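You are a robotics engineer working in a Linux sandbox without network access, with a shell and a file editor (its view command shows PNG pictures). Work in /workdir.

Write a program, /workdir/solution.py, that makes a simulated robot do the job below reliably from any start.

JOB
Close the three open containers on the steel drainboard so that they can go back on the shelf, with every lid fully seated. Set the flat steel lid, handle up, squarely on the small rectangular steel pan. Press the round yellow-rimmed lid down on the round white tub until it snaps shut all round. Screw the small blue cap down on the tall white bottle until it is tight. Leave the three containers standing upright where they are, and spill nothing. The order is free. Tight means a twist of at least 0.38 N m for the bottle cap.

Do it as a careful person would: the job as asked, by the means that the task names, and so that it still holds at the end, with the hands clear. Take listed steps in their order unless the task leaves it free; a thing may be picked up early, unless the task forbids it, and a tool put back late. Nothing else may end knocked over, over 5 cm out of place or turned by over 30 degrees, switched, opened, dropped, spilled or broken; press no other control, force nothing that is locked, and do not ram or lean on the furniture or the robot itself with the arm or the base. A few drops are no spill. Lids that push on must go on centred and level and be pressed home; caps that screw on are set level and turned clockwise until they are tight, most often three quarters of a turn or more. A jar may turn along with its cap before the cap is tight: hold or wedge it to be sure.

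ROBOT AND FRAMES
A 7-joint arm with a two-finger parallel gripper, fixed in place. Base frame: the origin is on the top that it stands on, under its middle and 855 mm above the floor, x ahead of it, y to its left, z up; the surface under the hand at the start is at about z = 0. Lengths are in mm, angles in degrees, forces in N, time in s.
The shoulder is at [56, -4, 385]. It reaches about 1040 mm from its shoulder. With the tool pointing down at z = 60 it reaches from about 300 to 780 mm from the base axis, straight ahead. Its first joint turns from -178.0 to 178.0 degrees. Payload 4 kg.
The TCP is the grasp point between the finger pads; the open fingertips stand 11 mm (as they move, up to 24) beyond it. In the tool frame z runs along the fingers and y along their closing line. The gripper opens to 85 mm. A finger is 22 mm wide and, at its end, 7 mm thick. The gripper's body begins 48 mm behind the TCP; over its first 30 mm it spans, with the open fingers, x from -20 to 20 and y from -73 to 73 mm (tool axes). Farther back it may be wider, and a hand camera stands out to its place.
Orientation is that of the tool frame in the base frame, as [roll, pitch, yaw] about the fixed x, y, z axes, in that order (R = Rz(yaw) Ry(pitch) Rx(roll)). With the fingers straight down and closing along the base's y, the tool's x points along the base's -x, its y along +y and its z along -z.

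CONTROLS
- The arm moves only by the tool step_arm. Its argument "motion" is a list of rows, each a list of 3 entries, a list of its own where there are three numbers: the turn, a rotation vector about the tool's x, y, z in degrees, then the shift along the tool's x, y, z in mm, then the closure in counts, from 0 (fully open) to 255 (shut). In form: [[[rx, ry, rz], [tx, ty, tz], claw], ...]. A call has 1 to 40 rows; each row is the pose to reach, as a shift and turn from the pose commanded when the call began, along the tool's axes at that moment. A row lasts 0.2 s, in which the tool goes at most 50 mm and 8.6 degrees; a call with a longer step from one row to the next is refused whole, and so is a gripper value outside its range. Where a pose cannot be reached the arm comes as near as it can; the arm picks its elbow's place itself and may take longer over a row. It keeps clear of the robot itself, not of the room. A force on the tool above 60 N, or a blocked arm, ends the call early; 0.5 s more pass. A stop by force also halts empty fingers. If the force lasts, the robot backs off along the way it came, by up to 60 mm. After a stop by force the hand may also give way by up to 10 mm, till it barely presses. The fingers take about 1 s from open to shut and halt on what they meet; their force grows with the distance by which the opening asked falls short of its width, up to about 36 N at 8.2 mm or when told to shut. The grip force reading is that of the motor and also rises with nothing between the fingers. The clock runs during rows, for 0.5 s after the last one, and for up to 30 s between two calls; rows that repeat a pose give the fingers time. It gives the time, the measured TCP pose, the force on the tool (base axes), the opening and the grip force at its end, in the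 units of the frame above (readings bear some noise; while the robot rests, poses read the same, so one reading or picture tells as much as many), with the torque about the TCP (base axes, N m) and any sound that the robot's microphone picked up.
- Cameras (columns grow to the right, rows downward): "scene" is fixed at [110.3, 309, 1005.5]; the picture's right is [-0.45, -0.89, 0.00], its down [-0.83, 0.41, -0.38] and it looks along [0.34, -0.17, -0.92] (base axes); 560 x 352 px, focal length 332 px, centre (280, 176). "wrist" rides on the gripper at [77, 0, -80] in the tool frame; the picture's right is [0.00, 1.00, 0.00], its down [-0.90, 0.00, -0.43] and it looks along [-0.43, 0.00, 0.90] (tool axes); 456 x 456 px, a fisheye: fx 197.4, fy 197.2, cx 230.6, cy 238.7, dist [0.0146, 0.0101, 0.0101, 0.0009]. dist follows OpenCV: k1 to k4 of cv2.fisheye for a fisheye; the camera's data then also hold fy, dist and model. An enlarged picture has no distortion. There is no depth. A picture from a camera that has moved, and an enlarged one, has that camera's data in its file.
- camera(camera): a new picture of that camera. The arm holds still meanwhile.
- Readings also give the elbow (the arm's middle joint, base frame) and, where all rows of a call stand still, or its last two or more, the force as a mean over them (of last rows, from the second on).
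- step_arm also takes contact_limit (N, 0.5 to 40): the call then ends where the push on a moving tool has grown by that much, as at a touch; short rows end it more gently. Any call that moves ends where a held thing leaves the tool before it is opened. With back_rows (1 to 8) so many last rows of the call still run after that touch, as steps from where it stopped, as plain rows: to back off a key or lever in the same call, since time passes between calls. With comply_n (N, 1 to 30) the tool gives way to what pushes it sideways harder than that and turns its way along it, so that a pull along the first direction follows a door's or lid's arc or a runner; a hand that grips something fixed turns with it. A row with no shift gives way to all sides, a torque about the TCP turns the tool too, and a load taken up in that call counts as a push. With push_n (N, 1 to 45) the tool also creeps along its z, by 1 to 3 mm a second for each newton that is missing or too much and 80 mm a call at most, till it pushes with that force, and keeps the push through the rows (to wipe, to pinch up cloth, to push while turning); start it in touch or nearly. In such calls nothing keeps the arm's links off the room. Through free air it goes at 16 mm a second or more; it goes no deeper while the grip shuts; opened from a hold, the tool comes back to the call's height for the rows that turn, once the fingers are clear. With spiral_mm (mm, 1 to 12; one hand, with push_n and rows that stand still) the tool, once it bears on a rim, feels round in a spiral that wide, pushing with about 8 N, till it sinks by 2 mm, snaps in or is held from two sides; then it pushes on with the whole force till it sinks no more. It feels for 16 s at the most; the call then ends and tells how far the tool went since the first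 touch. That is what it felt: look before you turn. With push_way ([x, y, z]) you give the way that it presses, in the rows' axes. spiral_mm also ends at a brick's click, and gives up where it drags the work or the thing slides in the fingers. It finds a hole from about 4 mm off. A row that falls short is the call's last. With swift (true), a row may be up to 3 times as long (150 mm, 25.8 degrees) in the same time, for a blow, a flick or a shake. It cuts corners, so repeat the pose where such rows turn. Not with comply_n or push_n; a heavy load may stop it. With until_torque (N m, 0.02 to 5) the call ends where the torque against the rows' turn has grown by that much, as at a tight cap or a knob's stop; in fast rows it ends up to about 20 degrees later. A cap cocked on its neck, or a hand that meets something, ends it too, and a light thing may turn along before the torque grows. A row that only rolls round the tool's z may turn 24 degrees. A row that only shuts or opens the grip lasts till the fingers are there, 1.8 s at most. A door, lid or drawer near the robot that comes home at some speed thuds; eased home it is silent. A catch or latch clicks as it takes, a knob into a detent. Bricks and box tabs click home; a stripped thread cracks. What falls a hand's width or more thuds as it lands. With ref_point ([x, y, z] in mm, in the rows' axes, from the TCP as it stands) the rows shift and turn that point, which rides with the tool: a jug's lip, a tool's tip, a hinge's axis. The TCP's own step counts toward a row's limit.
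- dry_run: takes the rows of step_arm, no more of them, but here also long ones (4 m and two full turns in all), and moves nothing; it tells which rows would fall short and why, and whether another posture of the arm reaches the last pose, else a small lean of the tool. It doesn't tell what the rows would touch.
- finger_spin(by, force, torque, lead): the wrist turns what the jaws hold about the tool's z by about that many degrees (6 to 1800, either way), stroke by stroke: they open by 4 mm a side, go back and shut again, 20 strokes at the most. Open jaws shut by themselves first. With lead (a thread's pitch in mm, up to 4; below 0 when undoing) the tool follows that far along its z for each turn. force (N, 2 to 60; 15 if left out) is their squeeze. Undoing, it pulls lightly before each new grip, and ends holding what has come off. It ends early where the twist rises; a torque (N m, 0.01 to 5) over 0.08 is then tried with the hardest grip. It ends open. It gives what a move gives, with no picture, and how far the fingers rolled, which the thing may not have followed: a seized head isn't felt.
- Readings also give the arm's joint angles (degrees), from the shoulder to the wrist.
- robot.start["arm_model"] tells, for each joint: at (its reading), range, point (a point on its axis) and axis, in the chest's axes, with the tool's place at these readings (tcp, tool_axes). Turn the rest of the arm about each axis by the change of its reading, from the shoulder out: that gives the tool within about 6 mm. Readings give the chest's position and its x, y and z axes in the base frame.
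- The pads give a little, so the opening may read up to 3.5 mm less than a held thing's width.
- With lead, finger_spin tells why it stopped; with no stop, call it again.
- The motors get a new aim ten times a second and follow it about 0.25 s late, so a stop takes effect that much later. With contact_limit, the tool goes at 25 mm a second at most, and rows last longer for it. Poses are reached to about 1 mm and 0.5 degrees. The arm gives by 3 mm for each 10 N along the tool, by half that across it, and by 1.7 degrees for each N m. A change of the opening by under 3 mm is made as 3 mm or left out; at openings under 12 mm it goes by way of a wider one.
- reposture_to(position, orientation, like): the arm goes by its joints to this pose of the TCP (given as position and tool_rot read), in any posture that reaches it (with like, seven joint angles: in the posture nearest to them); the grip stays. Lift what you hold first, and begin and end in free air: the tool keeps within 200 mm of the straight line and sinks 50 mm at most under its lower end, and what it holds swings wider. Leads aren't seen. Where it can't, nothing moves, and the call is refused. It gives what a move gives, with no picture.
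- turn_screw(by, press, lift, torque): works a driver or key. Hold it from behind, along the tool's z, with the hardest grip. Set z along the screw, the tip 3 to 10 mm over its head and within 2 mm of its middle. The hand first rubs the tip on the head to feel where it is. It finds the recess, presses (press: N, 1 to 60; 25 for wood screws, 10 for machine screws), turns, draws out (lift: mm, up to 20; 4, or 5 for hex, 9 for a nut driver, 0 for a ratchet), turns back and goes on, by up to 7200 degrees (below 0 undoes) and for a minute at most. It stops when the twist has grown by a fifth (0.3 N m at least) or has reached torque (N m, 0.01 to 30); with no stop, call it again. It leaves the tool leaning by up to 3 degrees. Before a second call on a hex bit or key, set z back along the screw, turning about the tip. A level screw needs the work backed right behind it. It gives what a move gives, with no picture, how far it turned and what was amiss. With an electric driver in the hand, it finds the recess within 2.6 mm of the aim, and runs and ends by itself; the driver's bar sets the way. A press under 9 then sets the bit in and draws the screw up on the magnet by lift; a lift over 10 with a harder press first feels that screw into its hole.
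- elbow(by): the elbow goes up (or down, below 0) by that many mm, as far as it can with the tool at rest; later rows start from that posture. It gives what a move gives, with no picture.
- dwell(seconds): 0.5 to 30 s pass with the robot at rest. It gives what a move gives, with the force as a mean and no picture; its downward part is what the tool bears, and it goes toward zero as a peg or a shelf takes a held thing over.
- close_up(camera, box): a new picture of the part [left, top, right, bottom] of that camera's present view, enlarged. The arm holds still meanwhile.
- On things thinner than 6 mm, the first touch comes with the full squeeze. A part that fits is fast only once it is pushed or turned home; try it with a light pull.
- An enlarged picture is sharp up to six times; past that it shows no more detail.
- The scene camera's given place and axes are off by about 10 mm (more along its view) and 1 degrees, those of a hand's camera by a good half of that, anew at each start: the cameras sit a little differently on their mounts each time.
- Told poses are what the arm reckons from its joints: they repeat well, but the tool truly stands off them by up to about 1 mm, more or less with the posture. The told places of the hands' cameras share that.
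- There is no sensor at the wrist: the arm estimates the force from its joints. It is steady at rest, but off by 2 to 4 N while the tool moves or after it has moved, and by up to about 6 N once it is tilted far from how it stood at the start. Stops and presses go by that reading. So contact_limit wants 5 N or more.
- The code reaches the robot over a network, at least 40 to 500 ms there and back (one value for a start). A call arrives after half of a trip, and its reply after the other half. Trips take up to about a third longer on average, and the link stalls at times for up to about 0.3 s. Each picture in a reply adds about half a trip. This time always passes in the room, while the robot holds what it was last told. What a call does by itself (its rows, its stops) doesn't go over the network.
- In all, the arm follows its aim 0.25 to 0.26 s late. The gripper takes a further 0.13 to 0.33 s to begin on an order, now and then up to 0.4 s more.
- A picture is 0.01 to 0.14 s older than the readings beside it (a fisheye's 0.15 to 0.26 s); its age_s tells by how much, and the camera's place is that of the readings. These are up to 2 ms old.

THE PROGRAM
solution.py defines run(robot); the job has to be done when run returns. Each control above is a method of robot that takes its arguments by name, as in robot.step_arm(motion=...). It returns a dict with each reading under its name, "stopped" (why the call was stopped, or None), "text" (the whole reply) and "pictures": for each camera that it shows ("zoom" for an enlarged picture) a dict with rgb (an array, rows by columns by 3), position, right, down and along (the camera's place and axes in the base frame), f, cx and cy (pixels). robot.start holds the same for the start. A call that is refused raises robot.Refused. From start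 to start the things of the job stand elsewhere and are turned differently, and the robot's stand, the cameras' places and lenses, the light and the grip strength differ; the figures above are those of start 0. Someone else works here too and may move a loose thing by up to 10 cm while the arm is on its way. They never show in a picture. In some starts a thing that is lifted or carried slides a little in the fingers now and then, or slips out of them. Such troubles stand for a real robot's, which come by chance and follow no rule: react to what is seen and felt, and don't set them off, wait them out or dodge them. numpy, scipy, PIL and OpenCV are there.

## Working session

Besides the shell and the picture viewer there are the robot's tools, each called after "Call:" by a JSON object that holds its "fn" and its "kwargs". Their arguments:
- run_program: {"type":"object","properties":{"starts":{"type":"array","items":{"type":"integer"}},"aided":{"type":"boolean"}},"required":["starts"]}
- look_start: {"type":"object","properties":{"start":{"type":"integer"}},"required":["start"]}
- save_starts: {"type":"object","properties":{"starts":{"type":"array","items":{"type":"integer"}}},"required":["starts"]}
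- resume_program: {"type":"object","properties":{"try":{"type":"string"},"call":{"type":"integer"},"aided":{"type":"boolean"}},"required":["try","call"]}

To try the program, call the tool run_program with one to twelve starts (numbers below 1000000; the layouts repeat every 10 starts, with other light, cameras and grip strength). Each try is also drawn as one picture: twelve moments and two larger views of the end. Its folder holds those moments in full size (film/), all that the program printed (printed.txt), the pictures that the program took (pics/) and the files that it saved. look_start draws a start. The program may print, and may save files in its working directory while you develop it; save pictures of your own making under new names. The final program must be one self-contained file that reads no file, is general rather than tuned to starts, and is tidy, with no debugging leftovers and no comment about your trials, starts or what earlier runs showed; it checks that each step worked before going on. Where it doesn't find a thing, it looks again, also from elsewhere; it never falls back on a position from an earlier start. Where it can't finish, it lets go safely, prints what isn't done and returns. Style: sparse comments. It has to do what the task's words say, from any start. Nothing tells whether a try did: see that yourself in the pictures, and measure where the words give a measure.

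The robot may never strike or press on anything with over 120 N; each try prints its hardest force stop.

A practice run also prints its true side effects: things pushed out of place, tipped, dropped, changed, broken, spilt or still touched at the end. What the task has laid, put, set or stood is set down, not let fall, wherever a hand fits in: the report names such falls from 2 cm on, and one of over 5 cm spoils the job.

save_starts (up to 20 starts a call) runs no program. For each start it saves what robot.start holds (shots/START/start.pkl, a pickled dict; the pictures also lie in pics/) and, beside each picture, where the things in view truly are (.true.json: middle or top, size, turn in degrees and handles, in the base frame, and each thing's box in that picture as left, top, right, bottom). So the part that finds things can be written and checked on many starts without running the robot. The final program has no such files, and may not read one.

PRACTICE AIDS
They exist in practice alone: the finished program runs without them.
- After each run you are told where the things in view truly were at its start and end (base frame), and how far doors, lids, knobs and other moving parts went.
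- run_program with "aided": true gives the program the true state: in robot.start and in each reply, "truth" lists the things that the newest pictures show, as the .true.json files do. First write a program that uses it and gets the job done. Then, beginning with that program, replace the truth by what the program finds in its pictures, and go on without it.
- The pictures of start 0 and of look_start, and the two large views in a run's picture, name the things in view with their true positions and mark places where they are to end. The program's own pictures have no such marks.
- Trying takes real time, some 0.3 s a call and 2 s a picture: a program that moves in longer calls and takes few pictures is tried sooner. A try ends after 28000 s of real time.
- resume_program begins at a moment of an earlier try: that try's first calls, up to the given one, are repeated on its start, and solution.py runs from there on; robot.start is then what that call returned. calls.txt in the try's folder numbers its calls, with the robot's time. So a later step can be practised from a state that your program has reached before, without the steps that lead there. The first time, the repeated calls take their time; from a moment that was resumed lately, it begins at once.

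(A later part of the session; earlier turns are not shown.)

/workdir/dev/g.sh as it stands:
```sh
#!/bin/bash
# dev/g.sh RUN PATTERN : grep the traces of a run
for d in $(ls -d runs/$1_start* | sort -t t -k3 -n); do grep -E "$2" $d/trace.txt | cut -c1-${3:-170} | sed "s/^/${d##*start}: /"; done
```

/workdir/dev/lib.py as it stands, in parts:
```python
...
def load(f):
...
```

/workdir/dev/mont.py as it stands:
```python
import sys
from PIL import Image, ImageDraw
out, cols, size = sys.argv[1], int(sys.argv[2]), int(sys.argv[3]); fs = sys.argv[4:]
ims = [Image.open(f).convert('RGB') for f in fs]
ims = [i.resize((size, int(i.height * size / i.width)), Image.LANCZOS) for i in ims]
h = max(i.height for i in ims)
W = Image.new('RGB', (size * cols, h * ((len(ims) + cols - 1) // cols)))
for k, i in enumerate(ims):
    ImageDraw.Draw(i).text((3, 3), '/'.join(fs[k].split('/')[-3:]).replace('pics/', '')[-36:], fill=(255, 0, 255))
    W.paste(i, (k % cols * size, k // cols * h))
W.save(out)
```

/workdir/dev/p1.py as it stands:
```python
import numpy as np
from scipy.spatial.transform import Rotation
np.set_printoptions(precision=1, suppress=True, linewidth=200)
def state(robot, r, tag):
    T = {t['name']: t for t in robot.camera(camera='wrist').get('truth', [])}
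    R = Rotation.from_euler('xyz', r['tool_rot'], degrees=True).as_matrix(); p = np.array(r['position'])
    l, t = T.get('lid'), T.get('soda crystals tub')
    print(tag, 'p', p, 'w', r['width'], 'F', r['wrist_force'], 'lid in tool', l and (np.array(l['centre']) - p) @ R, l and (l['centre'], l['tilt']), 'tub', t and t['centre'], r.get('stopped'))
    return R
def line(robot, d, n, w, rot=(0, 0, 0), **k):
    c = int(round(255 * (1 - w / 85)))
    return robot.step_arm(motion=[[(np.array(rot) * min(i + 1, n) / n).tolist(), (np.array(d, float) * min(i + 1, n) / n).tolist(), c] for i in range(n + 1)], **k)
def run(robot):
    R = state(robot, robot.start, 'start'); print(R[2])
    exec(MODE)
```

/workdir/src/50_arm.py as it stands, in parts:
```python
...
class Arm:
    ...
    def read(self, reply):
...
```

```bash
cd /workdir; sed -n 1,200p runs/042_start29/trace.txt | grep -vE "sight yellow lid r(12|30) ok" | cut -c1-210 | head -32; echo ------; grep -vE "sight yellow lid r(12|30) ok" runs/042_start45/trace.txt | cut -c1-210 | head -32
```

```text
[0] t0 survey
  search {'yellow lid': (12, None), 'blue cap': (10, None), 'tub': (5, None), 'pan': (5, None), 'steel lid': (15, None), 'bottle': (6, None)} [ 284.9 -567.9  -44.5]
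[36] t63 calibrate
  search {'yellow lid': (2, None), 'blue cap': (2, None), 'tub': (3, None), 'pan': (1, None), 'steel lid': (3, None), 'bottle': (6, None)} [ 289.  -563.8  -45. ]
  cal [ 0.6  6.   9.5 -0.1 -0.1  0.7]
  [77] t126 sight tub r30 ok sc 0.54 sh 0.96 err [0.6 0.6 0. ] z 54.0 tilt 0 cam 237
[77] t126 slide_lid_over_edge
  bottle strayed?
  [106] t174 sight bottle r30 ok sc 0.59 sh 0.88 err [ 0.5  1.1 -0. ] z 119.0 tilt 0 cam 298
[128] t205 pinch_lid
Trouble: the yellow lid has slipped out
[146] t243 survey
  [150] reposture_to ['heard: thud'] None [164.5, -83.2, 347.9] 28.9
  search {'yellow lid': (9, None), 'blue cap': (2, None), 'tub': (1, None), 'pan': (1, None), 'steel lid': (595, None), 'bottle': (46, None)} [ 289.  -563.8  -45. ]
  [191] t311 sight tub r30 ok sc 0.53 sh 0.91 err [ 0.2 -1.   0. ] z 54.0 tilt 0 cam 237
[191] t311 slide_lid_over_edge
Trouble: no room for the arm
[194] t317 survey
  search {'yellow lid': (9, None), 'blue cap': (2, None), 'tub': (1, None), 'pan': (1, None), 'steel lid': (595, None), 'bottle': (46, None)} [ 289.  -563.8  -45. ]
  [239] t388 sight tub r30 ok sc 0.53 sh 0.86 err [ 0.2 -0.9  0. ] z 54.0 tilt 0 cam 237
[239] t388 slide_lid_over_edge
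Trouble: no room for the arm
[243] t395 survey
  search {'yellow lid': (9, None), 'blue cap': (2, None), 'tub': (1, None), 'pan': (1, None), 'steel lid': (595, None), 'bottle': (46, None)} [ 289.  -563.8  -45. ]
  [292] t471 sight tub r30 ok sc 0.53 sh 0.89 err [-0.2 -0.9  0. ] z 54.0 tilt 0 cam 237
[292] t471 slide_lid_over_edge
Trouble: no room for the arm
[295] t476 survey
  search {'yellow lid': (9, None), 'blue cap': (2, None), 'tub': (1, None), 'pan': (1, None), 'steel lid': (595, None), 'bottle': (46, None)} [ 289.  -563.8  -45. ]
  [341] t550 sight tub r30 ok sc 0.52 sh 0.86 err [ 0.7 -1.1  0. ] z 54.0 tilt 0 cam 237
[341] t550 slide_lid_over_edge
Trouble: no room for the arm
------
[0] t0 survey
  search {'yellow lid': (21, None), 'blue cap': (6, None), 'tub': (10, None), 'pan': (8, None), 'steel lid': (6, None), 'bottle': (10, None)} [ 666. -169.    0.]
[34] t66 calibrate
  search {'yellow lid': (4, None), 'blue cap': (2, None), 'tub': (4, None), 'pan': (2, None), 'steel lid': (3, None), 'bottle': (6, None)} [ 651.  -143.4    0.5]
  cal [ 3.7 -4.2  1.8  0.1  0.6 -0.3]
  [75] t143 sight tub r30 ok sc 0.50 sh 0.91 err [-1.1 -1.   0. ] z 54.0 tilt 0 cam 237
[75] t143 slide_lid_over_edge
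  [95] step_arm [] stopped in row 3: the force on the tool changed by as much as was asked; the commanded pose now lies on the ro [398.8, 28.2, 33.0] 0.0
  [102] t190 sight yellow lid r30 FAIL sc 0.06 sh 0.07 err [  13.9 -104.1    0. ] z 5.0 tilt 0 cam 149
  [103] t190 sight yellow lid r115 ok sc 0.42 sh 0.67 err [-0.1 -1.2 -0. ] z 5.0 tilt 0 cam 149
  [117] step_arm [] stopped in row 8: the force on the tool changed by as much as was asked; the commanded pose now lies on the ro [400.5, -58.1, 33.1] 0.0
  [124] t227 sight yellow lid r30 FAIL sc 0.08 sh 0.18 err [ -4.7 -21.    0. ] z 5.0 tilt 0 cam 150
  [125] t227 sight yellow lid r115 ok sc 0.58 sh 0.90 err [-0.3 -0.6 -0. ] z 5.0 tilt 0 cam 150
  bottle strayed?
  [135] t240 sight bottle r30 ok sc 0.59 sh 0.98 err [-0.5 -0.3  0. ] z 119.0 tilt 0 cam 298
[157] t276 pinch_lid
[174] t315 lay_lid
  [185] t335 sight tub r12 ok sc 0.36 sh 0.52 err [-2.1  0.3  0. ] z 54.0 tilt 0 cam 230
  [186] in hand yellow lid: shift [-3.   5.8  4.1] tilt 16 true 45 err [ -1.7 -27.3  15. ] w 9.2
  [190] in hand yellow lid: shift [-1.   6.5  2.9] tilt 11 true 42 err [  0.1 -26.8  13.3] w 9.2
  [191] step_arm [] stopped in row 1: the force on the tool changed by as much as was asked; the commanded pose now lies on the ro [492.2, 300.1, 162.8] 9.6
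Trouble: the arm was stopped: stopped in row 1: the force on the tool changed by as much as was asked; the commanded pose now lies on the row's line, as far along as the tool got
  [203] step_arm [] stopped in row 4: the force on the tool changed by as much as was asked; the commanded pose now lies on the ro [366.0, -178.9, 80.1] 9.2
[206] t378 survey
  [211] reposture_to ['heard: thud'] None [243.9, 94.3, 365.9] 29.6
  [212] reposture_to ['heard: thud'] None [306.4, 374.3, 400.1] 29.6
  !! moved soda crystals tub [551.0, 271.0, 54.0] [556.0, 264.0, 54.0]
  search {'yellow lid': (110, None), 'blue cap': (2, None), 'tub': (6, None), 'pan': (2, None), 'steel lid': (3, None), 'bottle': (5, None)} [ 651.  -143.4    0.5]
  [251] t457 sight tub r30 ok sc 0.51 sh 0.91 err [-0.7 -0.6  0. ] z 54.0 tilt 0 cam 237
[251] t457 slide_lid_over_edge
Trouble: no room for the arm
[255] t466 survey
```

```bash
cd /workdir && grep -A32 "take_plate" runs/042_start42/trace.txt | cut -c1-190 | head -40; dev/g.sh 042 '== laid|^slope' 90
```

```text
[268] t510 take_plate
  [276] t524 sight steel lid r30 ok sc 0.47 sh 0.92 err [-0.3  0.8 -0.5] z 18.0 tilt 0 cam 223
  [280] t535 sight steel lid r12 ok sc 0.26 sh 0.48 err [-0.5  1.  -0.6] z 18.0 tilt 0 cam 61
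  [301] t573 sight pan r30 ok sc 0.30 sh 0.42 err [ 1.7  0.8 -0.3] z 33.0 tilt 0 cam 184
  roll 0 true 1
[305] t580 set_plate
  [314] t600 sight steel lid r30 FAIL sc 0.35 sh 0.59 err [ 0.9  0.7 -0. ] z 83.0 tilt 0 cam 228
  [315] t600 sight steel lid r115 FAIL sc 0.32 sh 0.43 err [ 0.  -0.1 -0.4] z 83.0 tilt 0 cam 228
  [322] t611 sight steel lid r30 FAIL sc 0.34 sh 0.63 err [ 1.5  0.4 -0.1] z 83.0 tilt 0 cam 229
  [323] t611 sight steel lid r115 ok sc 0.30 sh 0.51 err [ 0.5 -0.2 -0.8] z 83.0 tilt 0 cam 229
  [327] t615 sight steel lid r30 FAIL sc 0.35 sh 0.60 err [ 1.2  0.6 -0.2] z 83.0 tilt 0 cam 228
  [328] t615 sight steel lid r115 ok sc 0.28 sh 0.58 err [ 0.   0.  -0.5] z 83.0 tilt 0 cam 228
  [332] t620 sight steel lid r30 FAIL sc 0.35 sh 0.55 err [ 1.3  0.4 -0.2] z 83.0 tilt 0 cam 228
  [333] t620 sight steel lid r115 ok sc 0.29 sh 0.46 err [ 0.1 -0.3 -0.6] z 83.0 tilt 0 cam 228
  [337] t624 sight steel lid r30 FAIL sc 0.33 sh 0.52 err [ 1.3  0.2 -0.2] z 83.0 tilt 0 cam 229
  [338] t624 sight steel lid r115 ok sc 0.29 sh 0.50 err [ 0.3 -0.1 -0.5] z 83.0 tilt 0 cam 229
  [343] t630 sight steel lid r30 FAIL sc 0.36 sh 0.60 err [ 1.6  0.5 -0.2] z 83.0 tilt 0 cam 229
  [344] t630 sight steel lid r115 ok sc 0.29 sh 0.50 err [ 0.3  0.2 -0.5] z 83.0 tilt 0 cam 229
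Trouble: the steel lid is not where it was seen
[346] t634 survey
  search {'yellow lid': (1, 'tub'), 'blue cap': (1, None), 'tub': (1, None), 'pan': (2, None), 'steel lid': (473, None), 'bottle': (5, None)} [ 652.  -143.2    0.5]
  [387] t701 sight pan r30 FAIL sc 0.22 sh 0.31 err [2.9 0.6 0.7] z 33.0 tilt 0 cam 245
  [388] t701 sight pan r115 FAIL sc 0.19 sh 0.10 err [  8.  -73.  -51.8] z 33.0 tilt 0 cam 245
  [395] t712 sight pan r30 FAIL sc 0.23 sh 0.39 err [ 3.2  0.5 -0.1] z 33.0 tilt 0 cam 245
  [396] t712 sight pan r115 FAIL sc 0.17 sh 0.28 err [ 4.2  0.8 -0.7] z 33.0 tilt 0 cam 245
Trouble: the pan is not where it was seen
[398] t718 survey
  search {'yellow lid': (1, 'tub'), 'blue cap': (1, None), 'tub': (1, None), 'pan': (515, None), 'steel lid': (473, None), 'bottle': (5, None)} [ 652.  -143.2    0.5]
  [440] t791 sight pan r30 FAIL sc 0.12 sh 0.15 err [-500.     7.3  -20.1] z 33.0 tilt 0 cam 245
  [441] t791 sight pan r115 FAIL sc 0.13 sh 0.01 err [-405.2  -28.   -36.6] z 33.0 tilt 0 cam 245
  [445] t798 sight pan r30 FAIL sc 0.12 sh 0.12 err [-502.     7.3  -20.2] z 33.0 tilt 0 cam 245
  [446] t798 sight pan r115 FAIL sc 0.18 sh 0.04 err [-396.4  -34.2  -31.7] z 33.0 tilt 0 cam 245
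Trouble: the pan is not where it was seen
22:   == laid [  0.   0. 107.] tilt 0 tub moved [0. 0. 0.]
22: slope [-0.   0.1  0. ]
40:   == laid [  0.   0. 110.] tilt 3 tub moved [-2.9 -0.8  0. ]
40: slope [0.4 0.2 0. ]
41:   == laid [ -0.5   0.9 107. ] tilt 0 tub moved [-8.1  0.   0. ]
41: slope [-0.  -0.1  0. ]
42:   == laid [ -1.   -0.3 107. ] tilt 0 tub moved [-1.  -0.3  0. ]
42: slope [0.1 0.3 0. ]
43:   == laid [  1.4   0.  110. ] tilt 4 tub moved [-2.8 -0.   0. ]
43: slope [-1.8  1.3  0. ]
43: slope [0.  0.1 0. ]
44:   == laid [  0.   0. 107.] tilt 0 tub moved [-2.9 -0.8  0. ]
44: slope [-0.  0.  0.]
46:   == laid [  2.  -3. 110.] tilt 5 tub moved [-1.  0.  0.]
46: slope [0.5 0.5 0. ]
47:   == laid [ -1.4   0.4 107. ] tilt 0 tub moved [-0.9 -0.5  0. ]
47: slope [ 0.2 -0.2  0. ]
48:   == laid [ -1.    0.3 107. ] tilt 0 tub moved [0. 0. 0.]
48: slope [-0.1 -0.1  0. ]
49:   == laid [  3.6   0.2 110. ] tilt 5 tub moved [-4.5  0.3  0. ]
49: slope [-2.3 -0.9  0. ]
49: slope [-0.1  0.   0. ]
```

```bash
cd /workdir && python - <<'E'
exec(open('/workdir/dev/lib.py').read())
for s,calls in ((45,range(150,192)),(29,range(120,150))):
    for e in pickle.load(open(f'runs/042_start{s}/log.pkl','rb')):
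        if e['call'] in calls:
            t=e['truth']['lid']; print(s,e['call'],e['name'],e['reach'],e['position'],(np.array(t['centre'])-e['position'])@e['rotation'],t['centre'],t['tilt'], e['rotation'][:,2], e.get('guess'))
            Image.fromarray(e['pic']['rgb']).save(f"/tmp/q{s}_{e['call']}.png")
E
grep -E "^(13[3-9]|14[0-9]|15[01]) " runs/042_start29/calls.txt | tr '\n' ';'; ls runs/042_start29/film runs/042_start45/film; python dev/mont.py /tmp/m.png 4 380 /tmp/q45_*.png /tmp/q29_*.png
```

```text
45 156 yellow lid 30 [ 437.3 -193.   149.3] [ 81.76   5.38 144.58] [401.0, -119.0, 5.0] 0 [-0.  0. -1.] [ 399.03 -125.39    0.  ]
45 163 yellow lid 12 [ 344.1 -218.1  169.9] [  1.21 164.3  115.13] [401.0, -119.0, 5.0] 0 [ 0.49  0.87 -0.01] [ 400.44 -118.31    0.  ]
45 185 tub 12 [490.1 304.7 229.6] [-0.78 34.1  58.99] [537.0, 278.0, 188.0] 45 [ 0.85 -0.5  -0.13] [549.86 270.03   0.  ]
45 186 yellow lid hand [490.1 304.7 229.6] [-0.78 34.1  58.99] [537.0, 278.0, 188.0] 45 [ 0.85 -0.5  -0.13] None
45 190 yellow lid hand [492.2 301.8 172.7] [-0.55 34.2  59.56] [540.0, 270.0, 135.0] 42 [ 0.87 -0.49 -0.06] None
29 126 yellow lid 30 [ 188.2 -434.2  149.7] [ 76.91   2.95 144.56] [136.0, -378.0, 5.0] 0 [-0. -0. -1.] [ 133.55 -379.81   -0.  ]
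29 136 yellow lid 12 [  22.3 -387.9  170. ] [ -0.44 164.8  114.42] [136.0, -378.0, 5.0] 0 [ 1.    0.09 -0.  ] [ 136.12 -377.9    -0.  ]
133 215.3 s reposture_to;134 217.2 s reposture_to;135 218.2 s step_arm;136 218.2 s close_up;137 225.6 s step_arm;138 226.6 s step_arm;139 229.1 s step_arm;140 231.1 s step_arm;141 232.2 s step_arm;142 235.3 s step_arm;143 237.5 s step_arm;144 239.3 s step_arm;145 241.3 s step_arm;146 242.8 s step_arm;147 244.0 s step_arm;148 246.6 s reposture_to;149 248.5 s reposture_to;150 250.4 s reposture_to;151 252.4 s reposture_to;runs/042_start29/film:
00_0s.png
01_52s.png
02_97s.png
03_159s.png
04_250s.png
05_390s.png
06_538s.png
07_699s.png
08_864s.png
09_1066s.png
10_1314s.png
11_1566s.png

runs/042_start45/film:
00_0s.png
01_40s.png
02_79s.png
03_136s.png
04_189s.png
05_262s.png
06_371s.png
07_511s.png
08_668s.png
09_824s.png
10_964s.png
11_1105s.png
```

View /tmp/m.png

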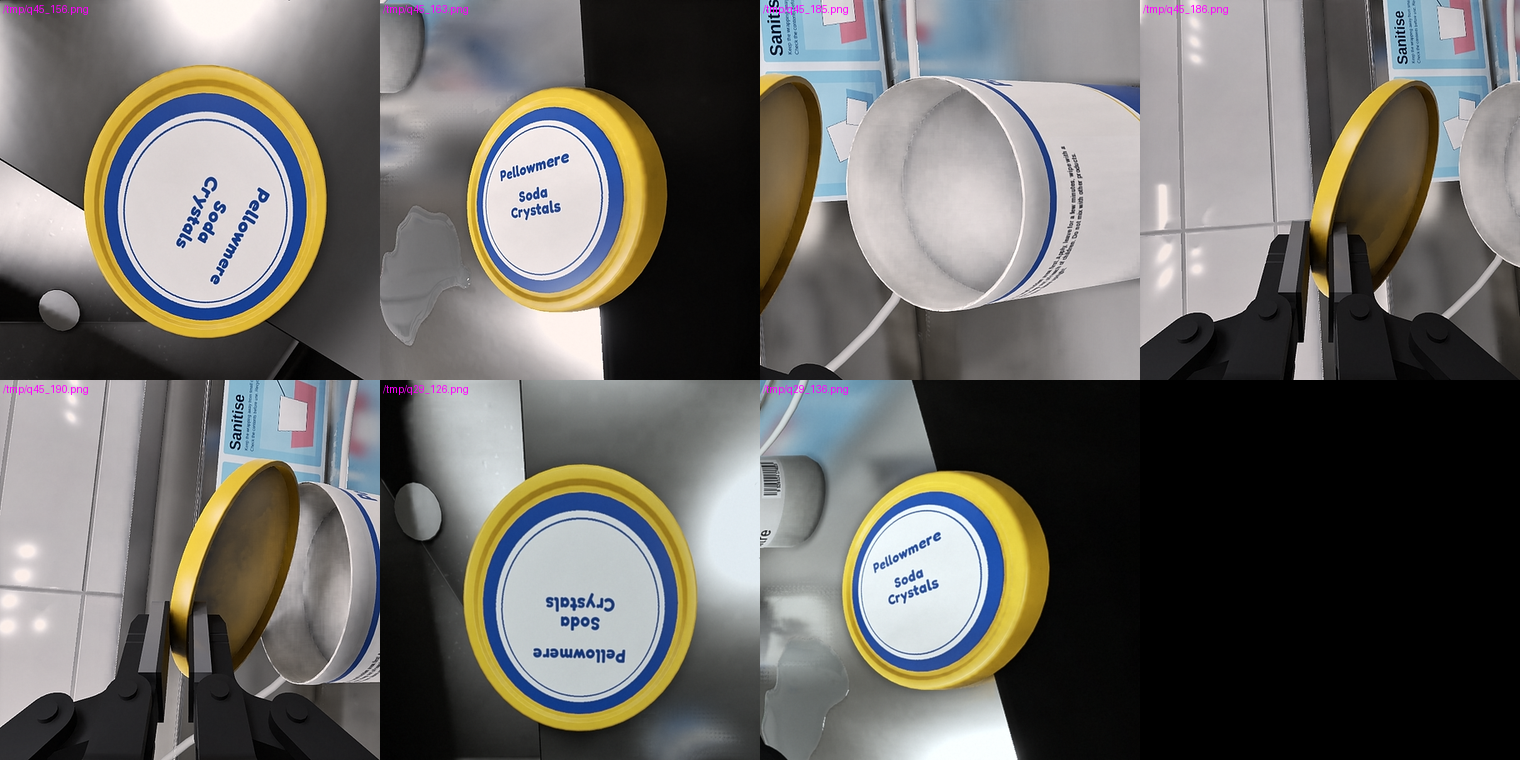

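```bash
cd /workdir && cat dev/p1.py > solution.py; cat >> solution.py <<'E'
MODE = """
for d in [(0,0,0),(0,0,10)]+[(0,0,5)]*8+[(0,0,15)]*6:
    r = line(robot, np.array(d,float) @ R, 1 if d[2]<9 else 2, 0); R = state(robot, r, str(r['time'])+' G'+str(r['grasp_force']))
"""
E
sed -i 's/exec(MODE)/exec(MODE, dict(globals(), robot=robot, R=R))/' solution.py dev/p1.py
```

```text
(no output)
```

Call:
{"fn": "resume_program", "kwargs": {"try": "042_start29", "call": 140, "aided": true}}

```text
start 29: the program ran to its end; ended at 249 s after 33 calls; force stops 0; side effects: soda tub/cap is still touched; picture: runs/043_start29/film.png
truly, at the start (base frame, mm): steel pan lid middle [385.0, 153.0, 18.0], turned 69.0 degrees; sixth size steel pan middle [559.0, -30.0, 33.0], turned 20.0 degrees; soda crystals tub middle [383.0, -192.0, 54.0], turned 167.0 degrees; pot detergent bottle middle [291.0, -390.0, 119.0], turned -92.0 degrees; bottle cap middle [290.0, -35.0, 9.0], turned -135.0 degrees
truly, at the end (base frame, mm): steel pan lid middle [385.0, 153.0, 18.0], turned 69.0 degrees; sixth size steel pan middle [559.0, -30.0, 33.0], turned 20.0 degrees; soda crystals tub middle [383.0, -192.0, 54.0], turned 167.0 degrees; pot detergent bottle middle [291.0, -390.0, 119.0], turned -92.0 degrees; lid middle [135.0, -378.0, 132.0], turned -136.0 degrees; bottle cap middle [290.0, -35.0, 9.0], turned -135.0 degrees
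ol [-0.4  0.7 69.3] ([136.0, -378.0, 5.0], 1) tub [383.0, -192.0, 54.0] None
[ 0. -1.  0.]
232.1 G42.1 p [  67.  -384.2    5.5] w 9.2 F [4.6, -0.7, -0.3] lid in tool [-0.3  0.7 69.3] ([136.0, -378.0, 5.0], 1) tub [383.0, -192.0, 54.0] None
233.3 G42.4 p [  67.  -384.1   15.3] w 9.2 F [4.1, -2.4, -3.8] lid in tool [-0.2  1.2 69.3] ([136.0, -378.0, 14.0], 2) tub [383.0, -192.0, 54.0] None
234.4 G41.9 p [  67.  -384.1   20.2] w 9.2 F [4.2, -1.2, -4.1] lid in tool [-0.2  1.1 69.3] ([136.0, -378.0, 19.0], 2) tub [383.0, -192.0, 54.0] None
235.4 G41.6 p [  67.1 -383.9   25.5] w 9.2 F [4.8, -0.7, -4.1] lid in tool [ 0.   1.4 69.2] ([136.0, -378.0, 24.0], 2) tub [383.0, -192.0, 54.0] None
236.5 G41.8 p [  67.1 -383.7   30.5] w 9.2 F [3.8, -0.5, -3.8] lid in tool [-0.7  1.4 70.2] ([137.0, -377.0, 29.0], 2) tub [383.0, -192.0, 54.0] None
237.6 G41.6 p [  66.8 -384.4   35.1] w 9.2 F [4.3, -0.4, -4.9] lid in tool [-0.5  1.  69.5] ([136.0, -378.0, 34.0], 2) tub [383.0, -192.0, 54.0] None
238.7 G41.5 p [  67.1 -384.    40.4] w 9.2 F [4.5, -0.1, -4.5] lid in tool [-0.1  1.3 69.2] ([136.0, -378.0, 39.0], 2) tub [383.0, -192.0, 54.0] None
239.7 G10.0 p [  67.3 -383.8   45.3] w 9.9 F [4.5, -1.0, -3.1] lid in tool [-0.  13.2 68. ] ([135.0, -378.0, 32.0], 14) tub [383.0, -192.0, 54.0] None
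240.8 G41.8 p [  67.1 -384.2   50.4] w 9.9 F [4.9, -1.1, -3.8] lid in tool [-0.4 13.3 68.2] ([135.0, -378.0, 37.0], 14) tub [383.0, -192.0, 54.0] None
241.8 G42.0 p [  67.2 -383.8   55.6] w 9.9 F [5.7, 0.2, -2.9] lid in tool [-1.  13.5 68.2] ([135.0, -377.0, 42.0], 14) tub [383.0, -192.0, 54.0] None
243.1 G41.9 p [  67.  -384.    70.3] w 9.9 F [5.1, 0.2, -2.3] lid in tool [-0.1 13.2 68.3] ([135.0, -378.0, 57.0], 14) tub [383.0, -192.0, 54.0] None
244.3 G41.5 p [  67.1 -384.1   85.3] w 9.9 F [5.4, -0.9, -2.0] lid in tool [-0.3 13.2 68.2] ([135.0, -378.0, 72.0], 14) tub [383.0, -192.0, 54.0] None
245.5 G42.3 p [  67.4 -383.8  100.4] w 9.9 F [3.5, -1.1, -2.0] lid in tool [ 0.1 13.3 68.9] ([136.0, -378.0, 87.0], 14) tub [383.0, -192.0, 54.0] None
246.8 G41.5 p [  66.9 -384.1  115.4] w 9.9 F [6.2, -1.6, -4.0] lid in tool [-0.3 13.3 68.4] ([135.0, -378.0, 102.0], 14) tub [383.0, -192.0, 54.0] None
248.0 G42.1 p [  66.9 -383.8  130.7] w 9.9 F [4.9, -2.0, -3.4] lid in tool [ 0.  13.6 68.4] ([135.0, -378.0, 117.0], 14) tub [383.0, -192.0, 54.0] None
249.3 G41.6 p [  66.7 -384.   145.5] w 9.9 F [4.6, -1.2, -3.6] lid in tool [-0.2 13.4 68.6] ([135.0, -378.0, 132.0], 14) tub [383.0, -192.0, 54.0] None
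```

```bash
cd /workdir && wc -l src/*.py && cat src/10_head.py src/20_kin.py src/30_view.py
```

```text
   68 src/10_head.py
   65 src/20_kin.py
  213 src/30_view.py
   81 src/40_space.py
   61 src/45_things.py
  176 src/50_arm.py
  106 src/60_eyes.py
  172 src/70_scout.py
  457 src/80_jobs.py
 1399 total
"""Closes the steel pan, the soda tub and the detergent bottle on the drainboard."""
from contextlib import suppress
from dataclasses import dataclass, replace

import cv2
import numpy as np
from scipy.ndimage import gaussian_filter1d
from scipy.optimize import differential_evolution, least_squares
from scipy.signal import fftconvolve
from scipy.spatial.transform import Rotation

UP = np.array([0.0, 0.0, 1.0])
ALL_ROUND = np.arange(0, 360, 15)


class Trouble(Exception):
    """A step did not work out."""


class NoRoom(Trouble):
    """The arm cannot get there."""


class Moved(Trouble):
    """A thing is not where it just was."""


def turn(axis, degrees):
    return Rotation.from_euler(axis, degrees, degrees=True).as_matrix()


def heading(degrees):
    return turn("z", degrees)[:, 0]


def bearing(v):
    return float(np.degrees(np.arctan2(v[1], v[0])))


def wrap(degrees, period=360.0):
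    return (degrees + period / 2) % period - period / 2


def at(xy, z):
    return np.array([xy[0], xy[1], z], float)


def apart(a, b):
    return float(np.hypot(a[0] - b[0], a[1] - b[1]))


def swing(start, end):
    """The least turn from one direction to another."""
    return Rotation.align_vectors([end], [start])[0].as_matrix()


def downward(yaw):
    """Fingers down; the hand camera lies opposite to the heading yaw."""
    return turn("z", yaw) @ np.diag([-1.0, 1.0, -1.0])


def sideways(yaw, side, pitch=0.0):
    """Fingers along the heading yaw, one above the other; side is the sign of the tool's y."""
    frame = turn("z", yaw) @ turn("y", pitch)
    y, z = side * frame[:, 2], frame[:, 0]
    return np.column_stack([np.cross(y, z), y, z])


class Kinematics:
    """The arm's geometry, for many postures at once."""

    def __init__(self, start):
        model = start["arm_model"]
        chest, origin = np.array(start["chest axes"]).T, np.array(start["chest position"])
        self.rest, self.limits = np.array(model["at"]), np.array(model["range"])
        self.points = np.array(model["point"]) @ chest.T + origin
        axes = np.array(model["axis"]) @ chest.T
        self.axes = axes / np.linalg.norm(axes, axis=1, keepdims=True)
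        self.tcp = chest @ model["tcp"] + origin
        self.tool = Rotation.from_matrix(chest @ np.array(model["tool_axes"]).T).as_matrix()

    def forward(self, joints):
        rot, shift = np.tile(np.eye(3), (len(joints), 1, 1)), np.zeros((len(joints), 3))
        points, axes = [], []
        for point, axis, angle in zip(self.points, self.axes, np.radians(joints - self.rest).T):
            points.append(rot @ point + shift)
            axes.append(rot @ axis)
            cross, angle = np.cross(np.eye(3), axis), angle[:, None, None]
            rot = rot @ (np.eye(3) + np.sin(angle) * cross + (1 - np.cos(angle)) * (cross @ cross))
            shift = points[-1] - rot @ point
        return rot @ self.tcp + shift, rot @ self.tool, np.stack(points, 1), np.stack(axes, 1)

    def inverse(self, joints, position, rotation, rounds):
        """Least joint change to the poses; also tells which were reached."""
        for _ in range(rounds):
            tcp, tool, points, axes = self.forward(joints)
            twist = Rotation.from_matrix(rotation @ tool.transpose(0, 2, 1)).as_rotvec()
            error = np.hstack([(position - tcp) / 300, twist])
            jac = np.concatenate([np.cross(axes, tcp[:, None] - points) / 300, axes], 2)
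            step = jac @ np.linalg.solve(jac.transpose(0, 2, 1) @ jac + 1e-3 * np.eye(6), error[..., None])
            step = np.degrees(step[..., 0])
            step *= 25 / np.maximum(25, np.abs(step).max(1, keepdims=True))
            joints = np.clip(joints + step, *self.limits.T)
        return joints, np.linalg.norm(error, axis=1) < 0.01

    def leeway(self, joints):
        return np.minimum(joints - self.limits[:, 0], self.limits[:, 1] - joints).min(1)

    def wrist_lever(self, joints):
        """The longest lever (m) that an upright force at the TCP has on one of the weak wrist joints."""
        tcp, _, points, axes = self.forward(joints)
        return np.abs(np.cross(axes, tcp[:, None] - points)[:, 4:, 2]).max(1) / 1000

    def balls(self, joints, hand):
        """Centres and radii of balls that cover the arm; the hand's come last."""
        tcp, tool, points, _ = self.forward(joints)
        shoulder, elbow, wrist = points[:, 1], points[:, 3], points[:, 5]
        links = [shoulder + (elbow - shoulder) * k for k in np.linspace(0, 1, 7)]
        links += [elbow + (wrist - elbow) * k for k in np.linspace(1 / 6, 1, 6)]
        centres = np.concatenate([np.stack(links, 1), tcp[:, None] + hand[:, :3] @ tool.transpose(0, 2, 1)], 1)
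        return centres, np.r_[[58] * 7, [50] * 6, hand[:, 3]], tool


def hand_balls(width):
    """Rows of x, y, z and radius in the tool frame: wrist, cameras, then fingers."""
    balls = [(0, 0, -250, 48), (0, 0, -190, 48), (0, 0, -135, 44), (0, 0, -90, 42),
             (55, 25, -175, 30), (55, -25, -175, 30), (55, 0, -120, 28), (77, 0, -92, 28)]
    tip = 24.5 - 13.5 * (width / 85) ** 2.5
    for y, z, radius in ((42 + width / 8, -62, 22), (20 + 0.42 * width, tip - 50, 18), (4 + width / 2, tip - 14, 13)):
        balls += [(0, y, z, radius), (0, -y, z, radius)]
    return np.array(balls, float)


def brightness(rgb):
    return np.log(rgb.mean(-1) + 12)


def yellowness(rgb):
    return (np.minimum(rgb[..., 0], rgb[..., 1]) - rgb[..., 2]) / (rgb.mean(-1) + 60) * 2


def blueness(rgb):
    return (rgb[..., 2] - rgb[..., 0]) / (rgb.mean(-1) + 60) * 2


class View:
    """A picture with its camera."""

    def __init__(self, picture):
        self.picture = picture
        self.rgb = picture["rgb"].astype(np.float32)
        self.fisheye = picture.get("model") == "fisheye"
        self.focal = np.array([picture["f"], picture.get("fy", picture["f"])])
        self.centre = np.array([picture["cx"], picture["cy"]]) - 0.5
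        self.visible = np.ones(self.rgb.shape[:2], np.float32)
        self.mount(np.zeros(6))

    def mount(self, error):
        """Corrects the camera's told place by a shift (mm) and a turn (degrees) in its own axes."""
        told = np.array([self.picture[key] for key in ("right", "down", "along")], float).T
        self.place = self.picture["position"] + told @ error[:3]
        self.axes = told @ Rotation.from_rotvec(error[3:], degrees=True).as_matrix()
        return self

    def bend(self, angle):
        return angle * np.polyval([*self.picture["dist"][::-1], 1], angle ** 2)

    def project(self, points):
        local = (points - self.place) @ self.axes
        off = np.hypot(local[..., 0], local[..., 1]) + 1e-9
        if self.fisheye:
            scale = self.bend(np.arctan2(off, local[..., 2])) / off
        else:
            scale = 1 / np.maximum(local[..., 2], 1e-3)
        return self.centre + self.focal * local[..., :2] * scale[..., None]

    def rays(self, pixels):
        flat = (pixels - self.centre) / self.focal
        off = np.hypot(flat[..., 0], flat[..., 1])[..., None] + 1e-9
        table = np.linspace(0, 1.6, 400)
        angle = np.interp(off, self.bend(table), table) if self.fisheye else np.arctan(off)
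        return np.concatenate([flat / off * np.sin(angle), np.cos(angle)], -1) @ self.axes.T

    def cast(self, pixels, z):
        rays = self.rays(pixels)
        return self.place + rays * ((z - self.place[2]) / rays[..., 2])[..., None]

    def hide(self, centres, radii):
        """Masks what these balls cover, and the fisheye's dark border."""
        rows, columns = self.visible.shape
        rays = self.rays(np.dstack(np.meshgrid(np.arange(columns), np.arange(rows))))
        if self.fisheye:
            self.visible[rays @ self.axes[:, 2] < 0.47] = 0
        for offset, radius in zip(centres - self.place, radii):
            if offset @ offset > (radius + 15) ** 2:
                self.visible[rays @ offset > np.sqrt(offset @ offset - radius ** 2)] = 0
        return self

    def sample(self, points):
        """Colours at a grid of points, and which of them can be seen."""
        pixels = np.clip(self.project(points), -9, 9999).astype(np.float32)
        return (cv2.remap(self.rgb, pixels, None, cv2.INTER_LINEAR, borderMode=cv2.BORDER_REPLICATE),
                cv2.remap(self.visible, pixels, None, cv2.INTER_NEAREST))


@dataclass
class Outline:
    """A level edge of a thing. Points and normals are complex numbers in the thing's own frame.

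    The tone rises along the normals; an outline that is not signed may show either way round.
    """

    points: np.ndarray
    normals: np.ndarray
    z: float
    tone: object = brightness
    signed: bool = True
    weight: float = 1.0


def circle(radius, z, rises=-1, **more):
    around = np.exp(2j * np.pi * np.arange(120) / 120)
    return Outline(radius * around, rises * around, z, **more)


def lines(ends, z, **more):
    """Straight edges whose tone rises to their left."""
    points = [np.linspace(a, b, int(abs(b - a) / 3) + 2) for a, b in ends]
    normals = [np.full(len(row), 1j * (b - a) / abs(b - a)) for row, (a, b) in zip(points, ends)]
    return Outline(np.concatenate(points), np.concatenate(normals), z, **more)


def oblong(half, z, corner=0.0, rises=-1, **more):
    x, y = half
    ends = [(complex(x, corner - y), complex(x, y - corner)), (complex(x - corner, y), complex(corner - x, y))]
    return lines([(sign * a, sign * b)[::-rises] for a, b in ends for sign in (1, -1)], z, **more)


def edge_field(views, grid, outline):
    """Edge directions in the outline's plane, as complex numbers averaged over the views."""
    points = np.dstack([grid.real, grid.imag, np.full(grid.shape, outline.z)])
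    total, seen = 0, 0.5
    for view in views:
        rgb, visible = view.sample(points)
        down, across = np.gradient(cv2.GaussianBlur(outline.tone(rgb), (0, 0), 1.0))
        slope, visible = across + 1j * down, cv2.erode(visible, np.ones((5, 5)))
        size = np.abs(slope) + 1e-9
        total = total + visible * (slope / size) ** (1 if outline.signed else 2) * size / (size + 0.04)
        seen = seen + visible
    return total / seen


def match(views, outlines, middle, reach, step, angles=(0.0,), bonus=None):
    """The best (x, y, angle) of the outlines within reach of the middle, and its score."""
    pad = int(max(np.abs(outline.points).max() for outline in outlines) / step) + 2
    ticks = np.arange(-int(reach / step) - pad, int(reach / step) + pad + 1) * step
    grid = complex(*middle[:2]) + ticks[None] + 1j * ticks[:, None]
    fields = [edge_field(views, grid, outline) for outline in outlines]
    places = grid[pad:-pad, pad:-pad]
    extra = 0 if bonus is None else bonus(places)
    best = (-np.inf, None)
    for angle in angles:
        spin, score = np.exp(1j * np.radians(angle)), 0
        for outline, field in zip(outlines, fields):
            kernel = np.zeros((2 * pad + 1, 2 * pad + 1), complex)
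            cells = pad + pad * 1j - outline.points * spin / step
            normals = np.conj(outline.normals * spin) ** (1 if outline.signed else 2)
            np.add.at(kernel, (np.rint(cells.imag).astype(int), np.rint(cells.real).astype(int)), normals)
            score = score + fftconvolve(field, kernel, "valid").real * outline.weight / len(cells)
        score = score / sum(outline.weight for outline in outlines) + extra
        if score.max() > best[0]:
            place = places.flat[score.argmax()]
            best = (score.max(), np.array([place.real, place.imag, angle]))
    return best[1], best[0]


def trace(view, outline, pose, reach):
    """Pixels of the clearest edge within reach of the outline's points, where there is one."""
    spin = np.exp(1j * np.radians(pose[2]))
    points, normals = complex(*pose[:2]) + outline.points * spin, outline.normals * spin
    offsets = np.arange(-reach - 2, reach + 2, 0.2)
    grid = points[:, None] + normals[:, None] * offsets
    rgb, visible = view.sample(np.dstack([grid.real, grid.imag, np.full(grid.shape, outline.z)]))
    slope = gaussian_filter1d(outline.tone(rgb), 3, axis=1, order=1)[:, 10:-10] * 5
    slope = slope if outline.signed else np.abs(slope)
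    edge = points + normals * offsets[10 + slope.argmax(1)]
    edge = edge[visible.all(1) & (slope.max(1) > max(0.03, 0.25 * np.percentile(slope.max(1), 75)))]
    return view.project(np.column_stack([edge.real, edge.imag, np.full(len(edge), outline.z)]))


def pale_body(views, profile, places):
    """How well a white body with these (radius, height) pairs, top first, shows at each place."""
    def tones(view, spots, z):
        rgb, visible = view.sample(np.dstack([spots.real, spots.imag, np.full(spots.shape, z)]))
        return np.where(blueness(rgb) > 0.9, 190, rgb.min(-1)) + 12, visible

    flanks, seen, core = 0, 0.3 * len(profile), 0
    for radius, z in profile:
        for view in views:
            across = 1j * np.exp(1j * np.angle(places - complex(*view.place[:2])))
            offsets = (5 - radius, radius - 5, -radius - 6, radius + 6)
            tone, visible = map(np.array, zip(*(tones(view, places + across * offset, z) for offset in offsets)))
            flanks = flanks + visible.min(0) * np.tanh(np.log(tone[:2].min(0) / tone[2:]) / 0.3).mean(0)
            seen = seen + visible.min(0)
    for radius, z in profile[:3]:
        tone, visible = map(np.array, zip(*(tones(view, places, z) for view in views)))
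        darkest = np.where(visible > 0, tone, 255).min(0) * np.minimum(visible.sum(0) / min(3, len(views)), 1)
        size = int(1.4 * radius / abs(places[0, 1] - places[0, 0])) | 1
        core = core + cv2.blur(np.float32(darkest), (size, size)) / 255 / 3
    return flanks / seen + core


def offsets_from(outline, pose, points):
    """How far the points lie off the outline, along its normals."""
    local = (points[:, 0] + 1j * points[:, 1] - complex(*pose[:2])) * np.exp(-1j * np.radians(pose[2]))
    nearest = np.abs(local[:, None] - outline.points).argmin(1)
    return ((local - outline.points[nearest]) * np.conj(outline.normals[nearest])).real


def fit(view, outlines, pose, reach=2.5):
    """Refines a pose; also gives the share of the outlines that was found in place."""
    edges = [view.cast(trace(view, outline, pose, reach), outline.z) for outline in outlines]

    def misses(guess):
        return np.concatenate([offsets_from(*pair) for pair in zip(outlines, [guess] * len(edges), edges)]
                              + [(guess - pose) * 0.03])

    result = least_squares(misses, pose, loss="cauchy", f_scale=0.7)
    return result.x, (np.abs(result.fun[:-3]) < 1.2).sum() / sum(len(outline.points) for outline in outlines)


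def silhouette(view, tone):
    """A measure of how clearly the picture shows the contour of a convex set of points."""
    down, across = np.gradient(cv2.GaussianBlur(tone(view.rgb), (0, 0), len(view.rgb) / 130))
    size = np.hypot(down, across)
    field = np.dstack([across, down]) / (size + np.percentile(size, 99))[..., None]

    def clarity(points):
        corners = cv2.convexHull(np.float32(view.project(points)))
        sides = np.roll(corners, -1, 0) - corners
        slopes = cv2.remap(field, corners + sides * np.float32([[1], [3], [5], [7]]) / 8, None, cv2.INTER_LINEAR)
        return (slopes.mean(1) * sides[:, 0, ::-1] * (-1, 1)).sum() / np.linalg.norm(sides, axis=2).sum()

    return clarity
```

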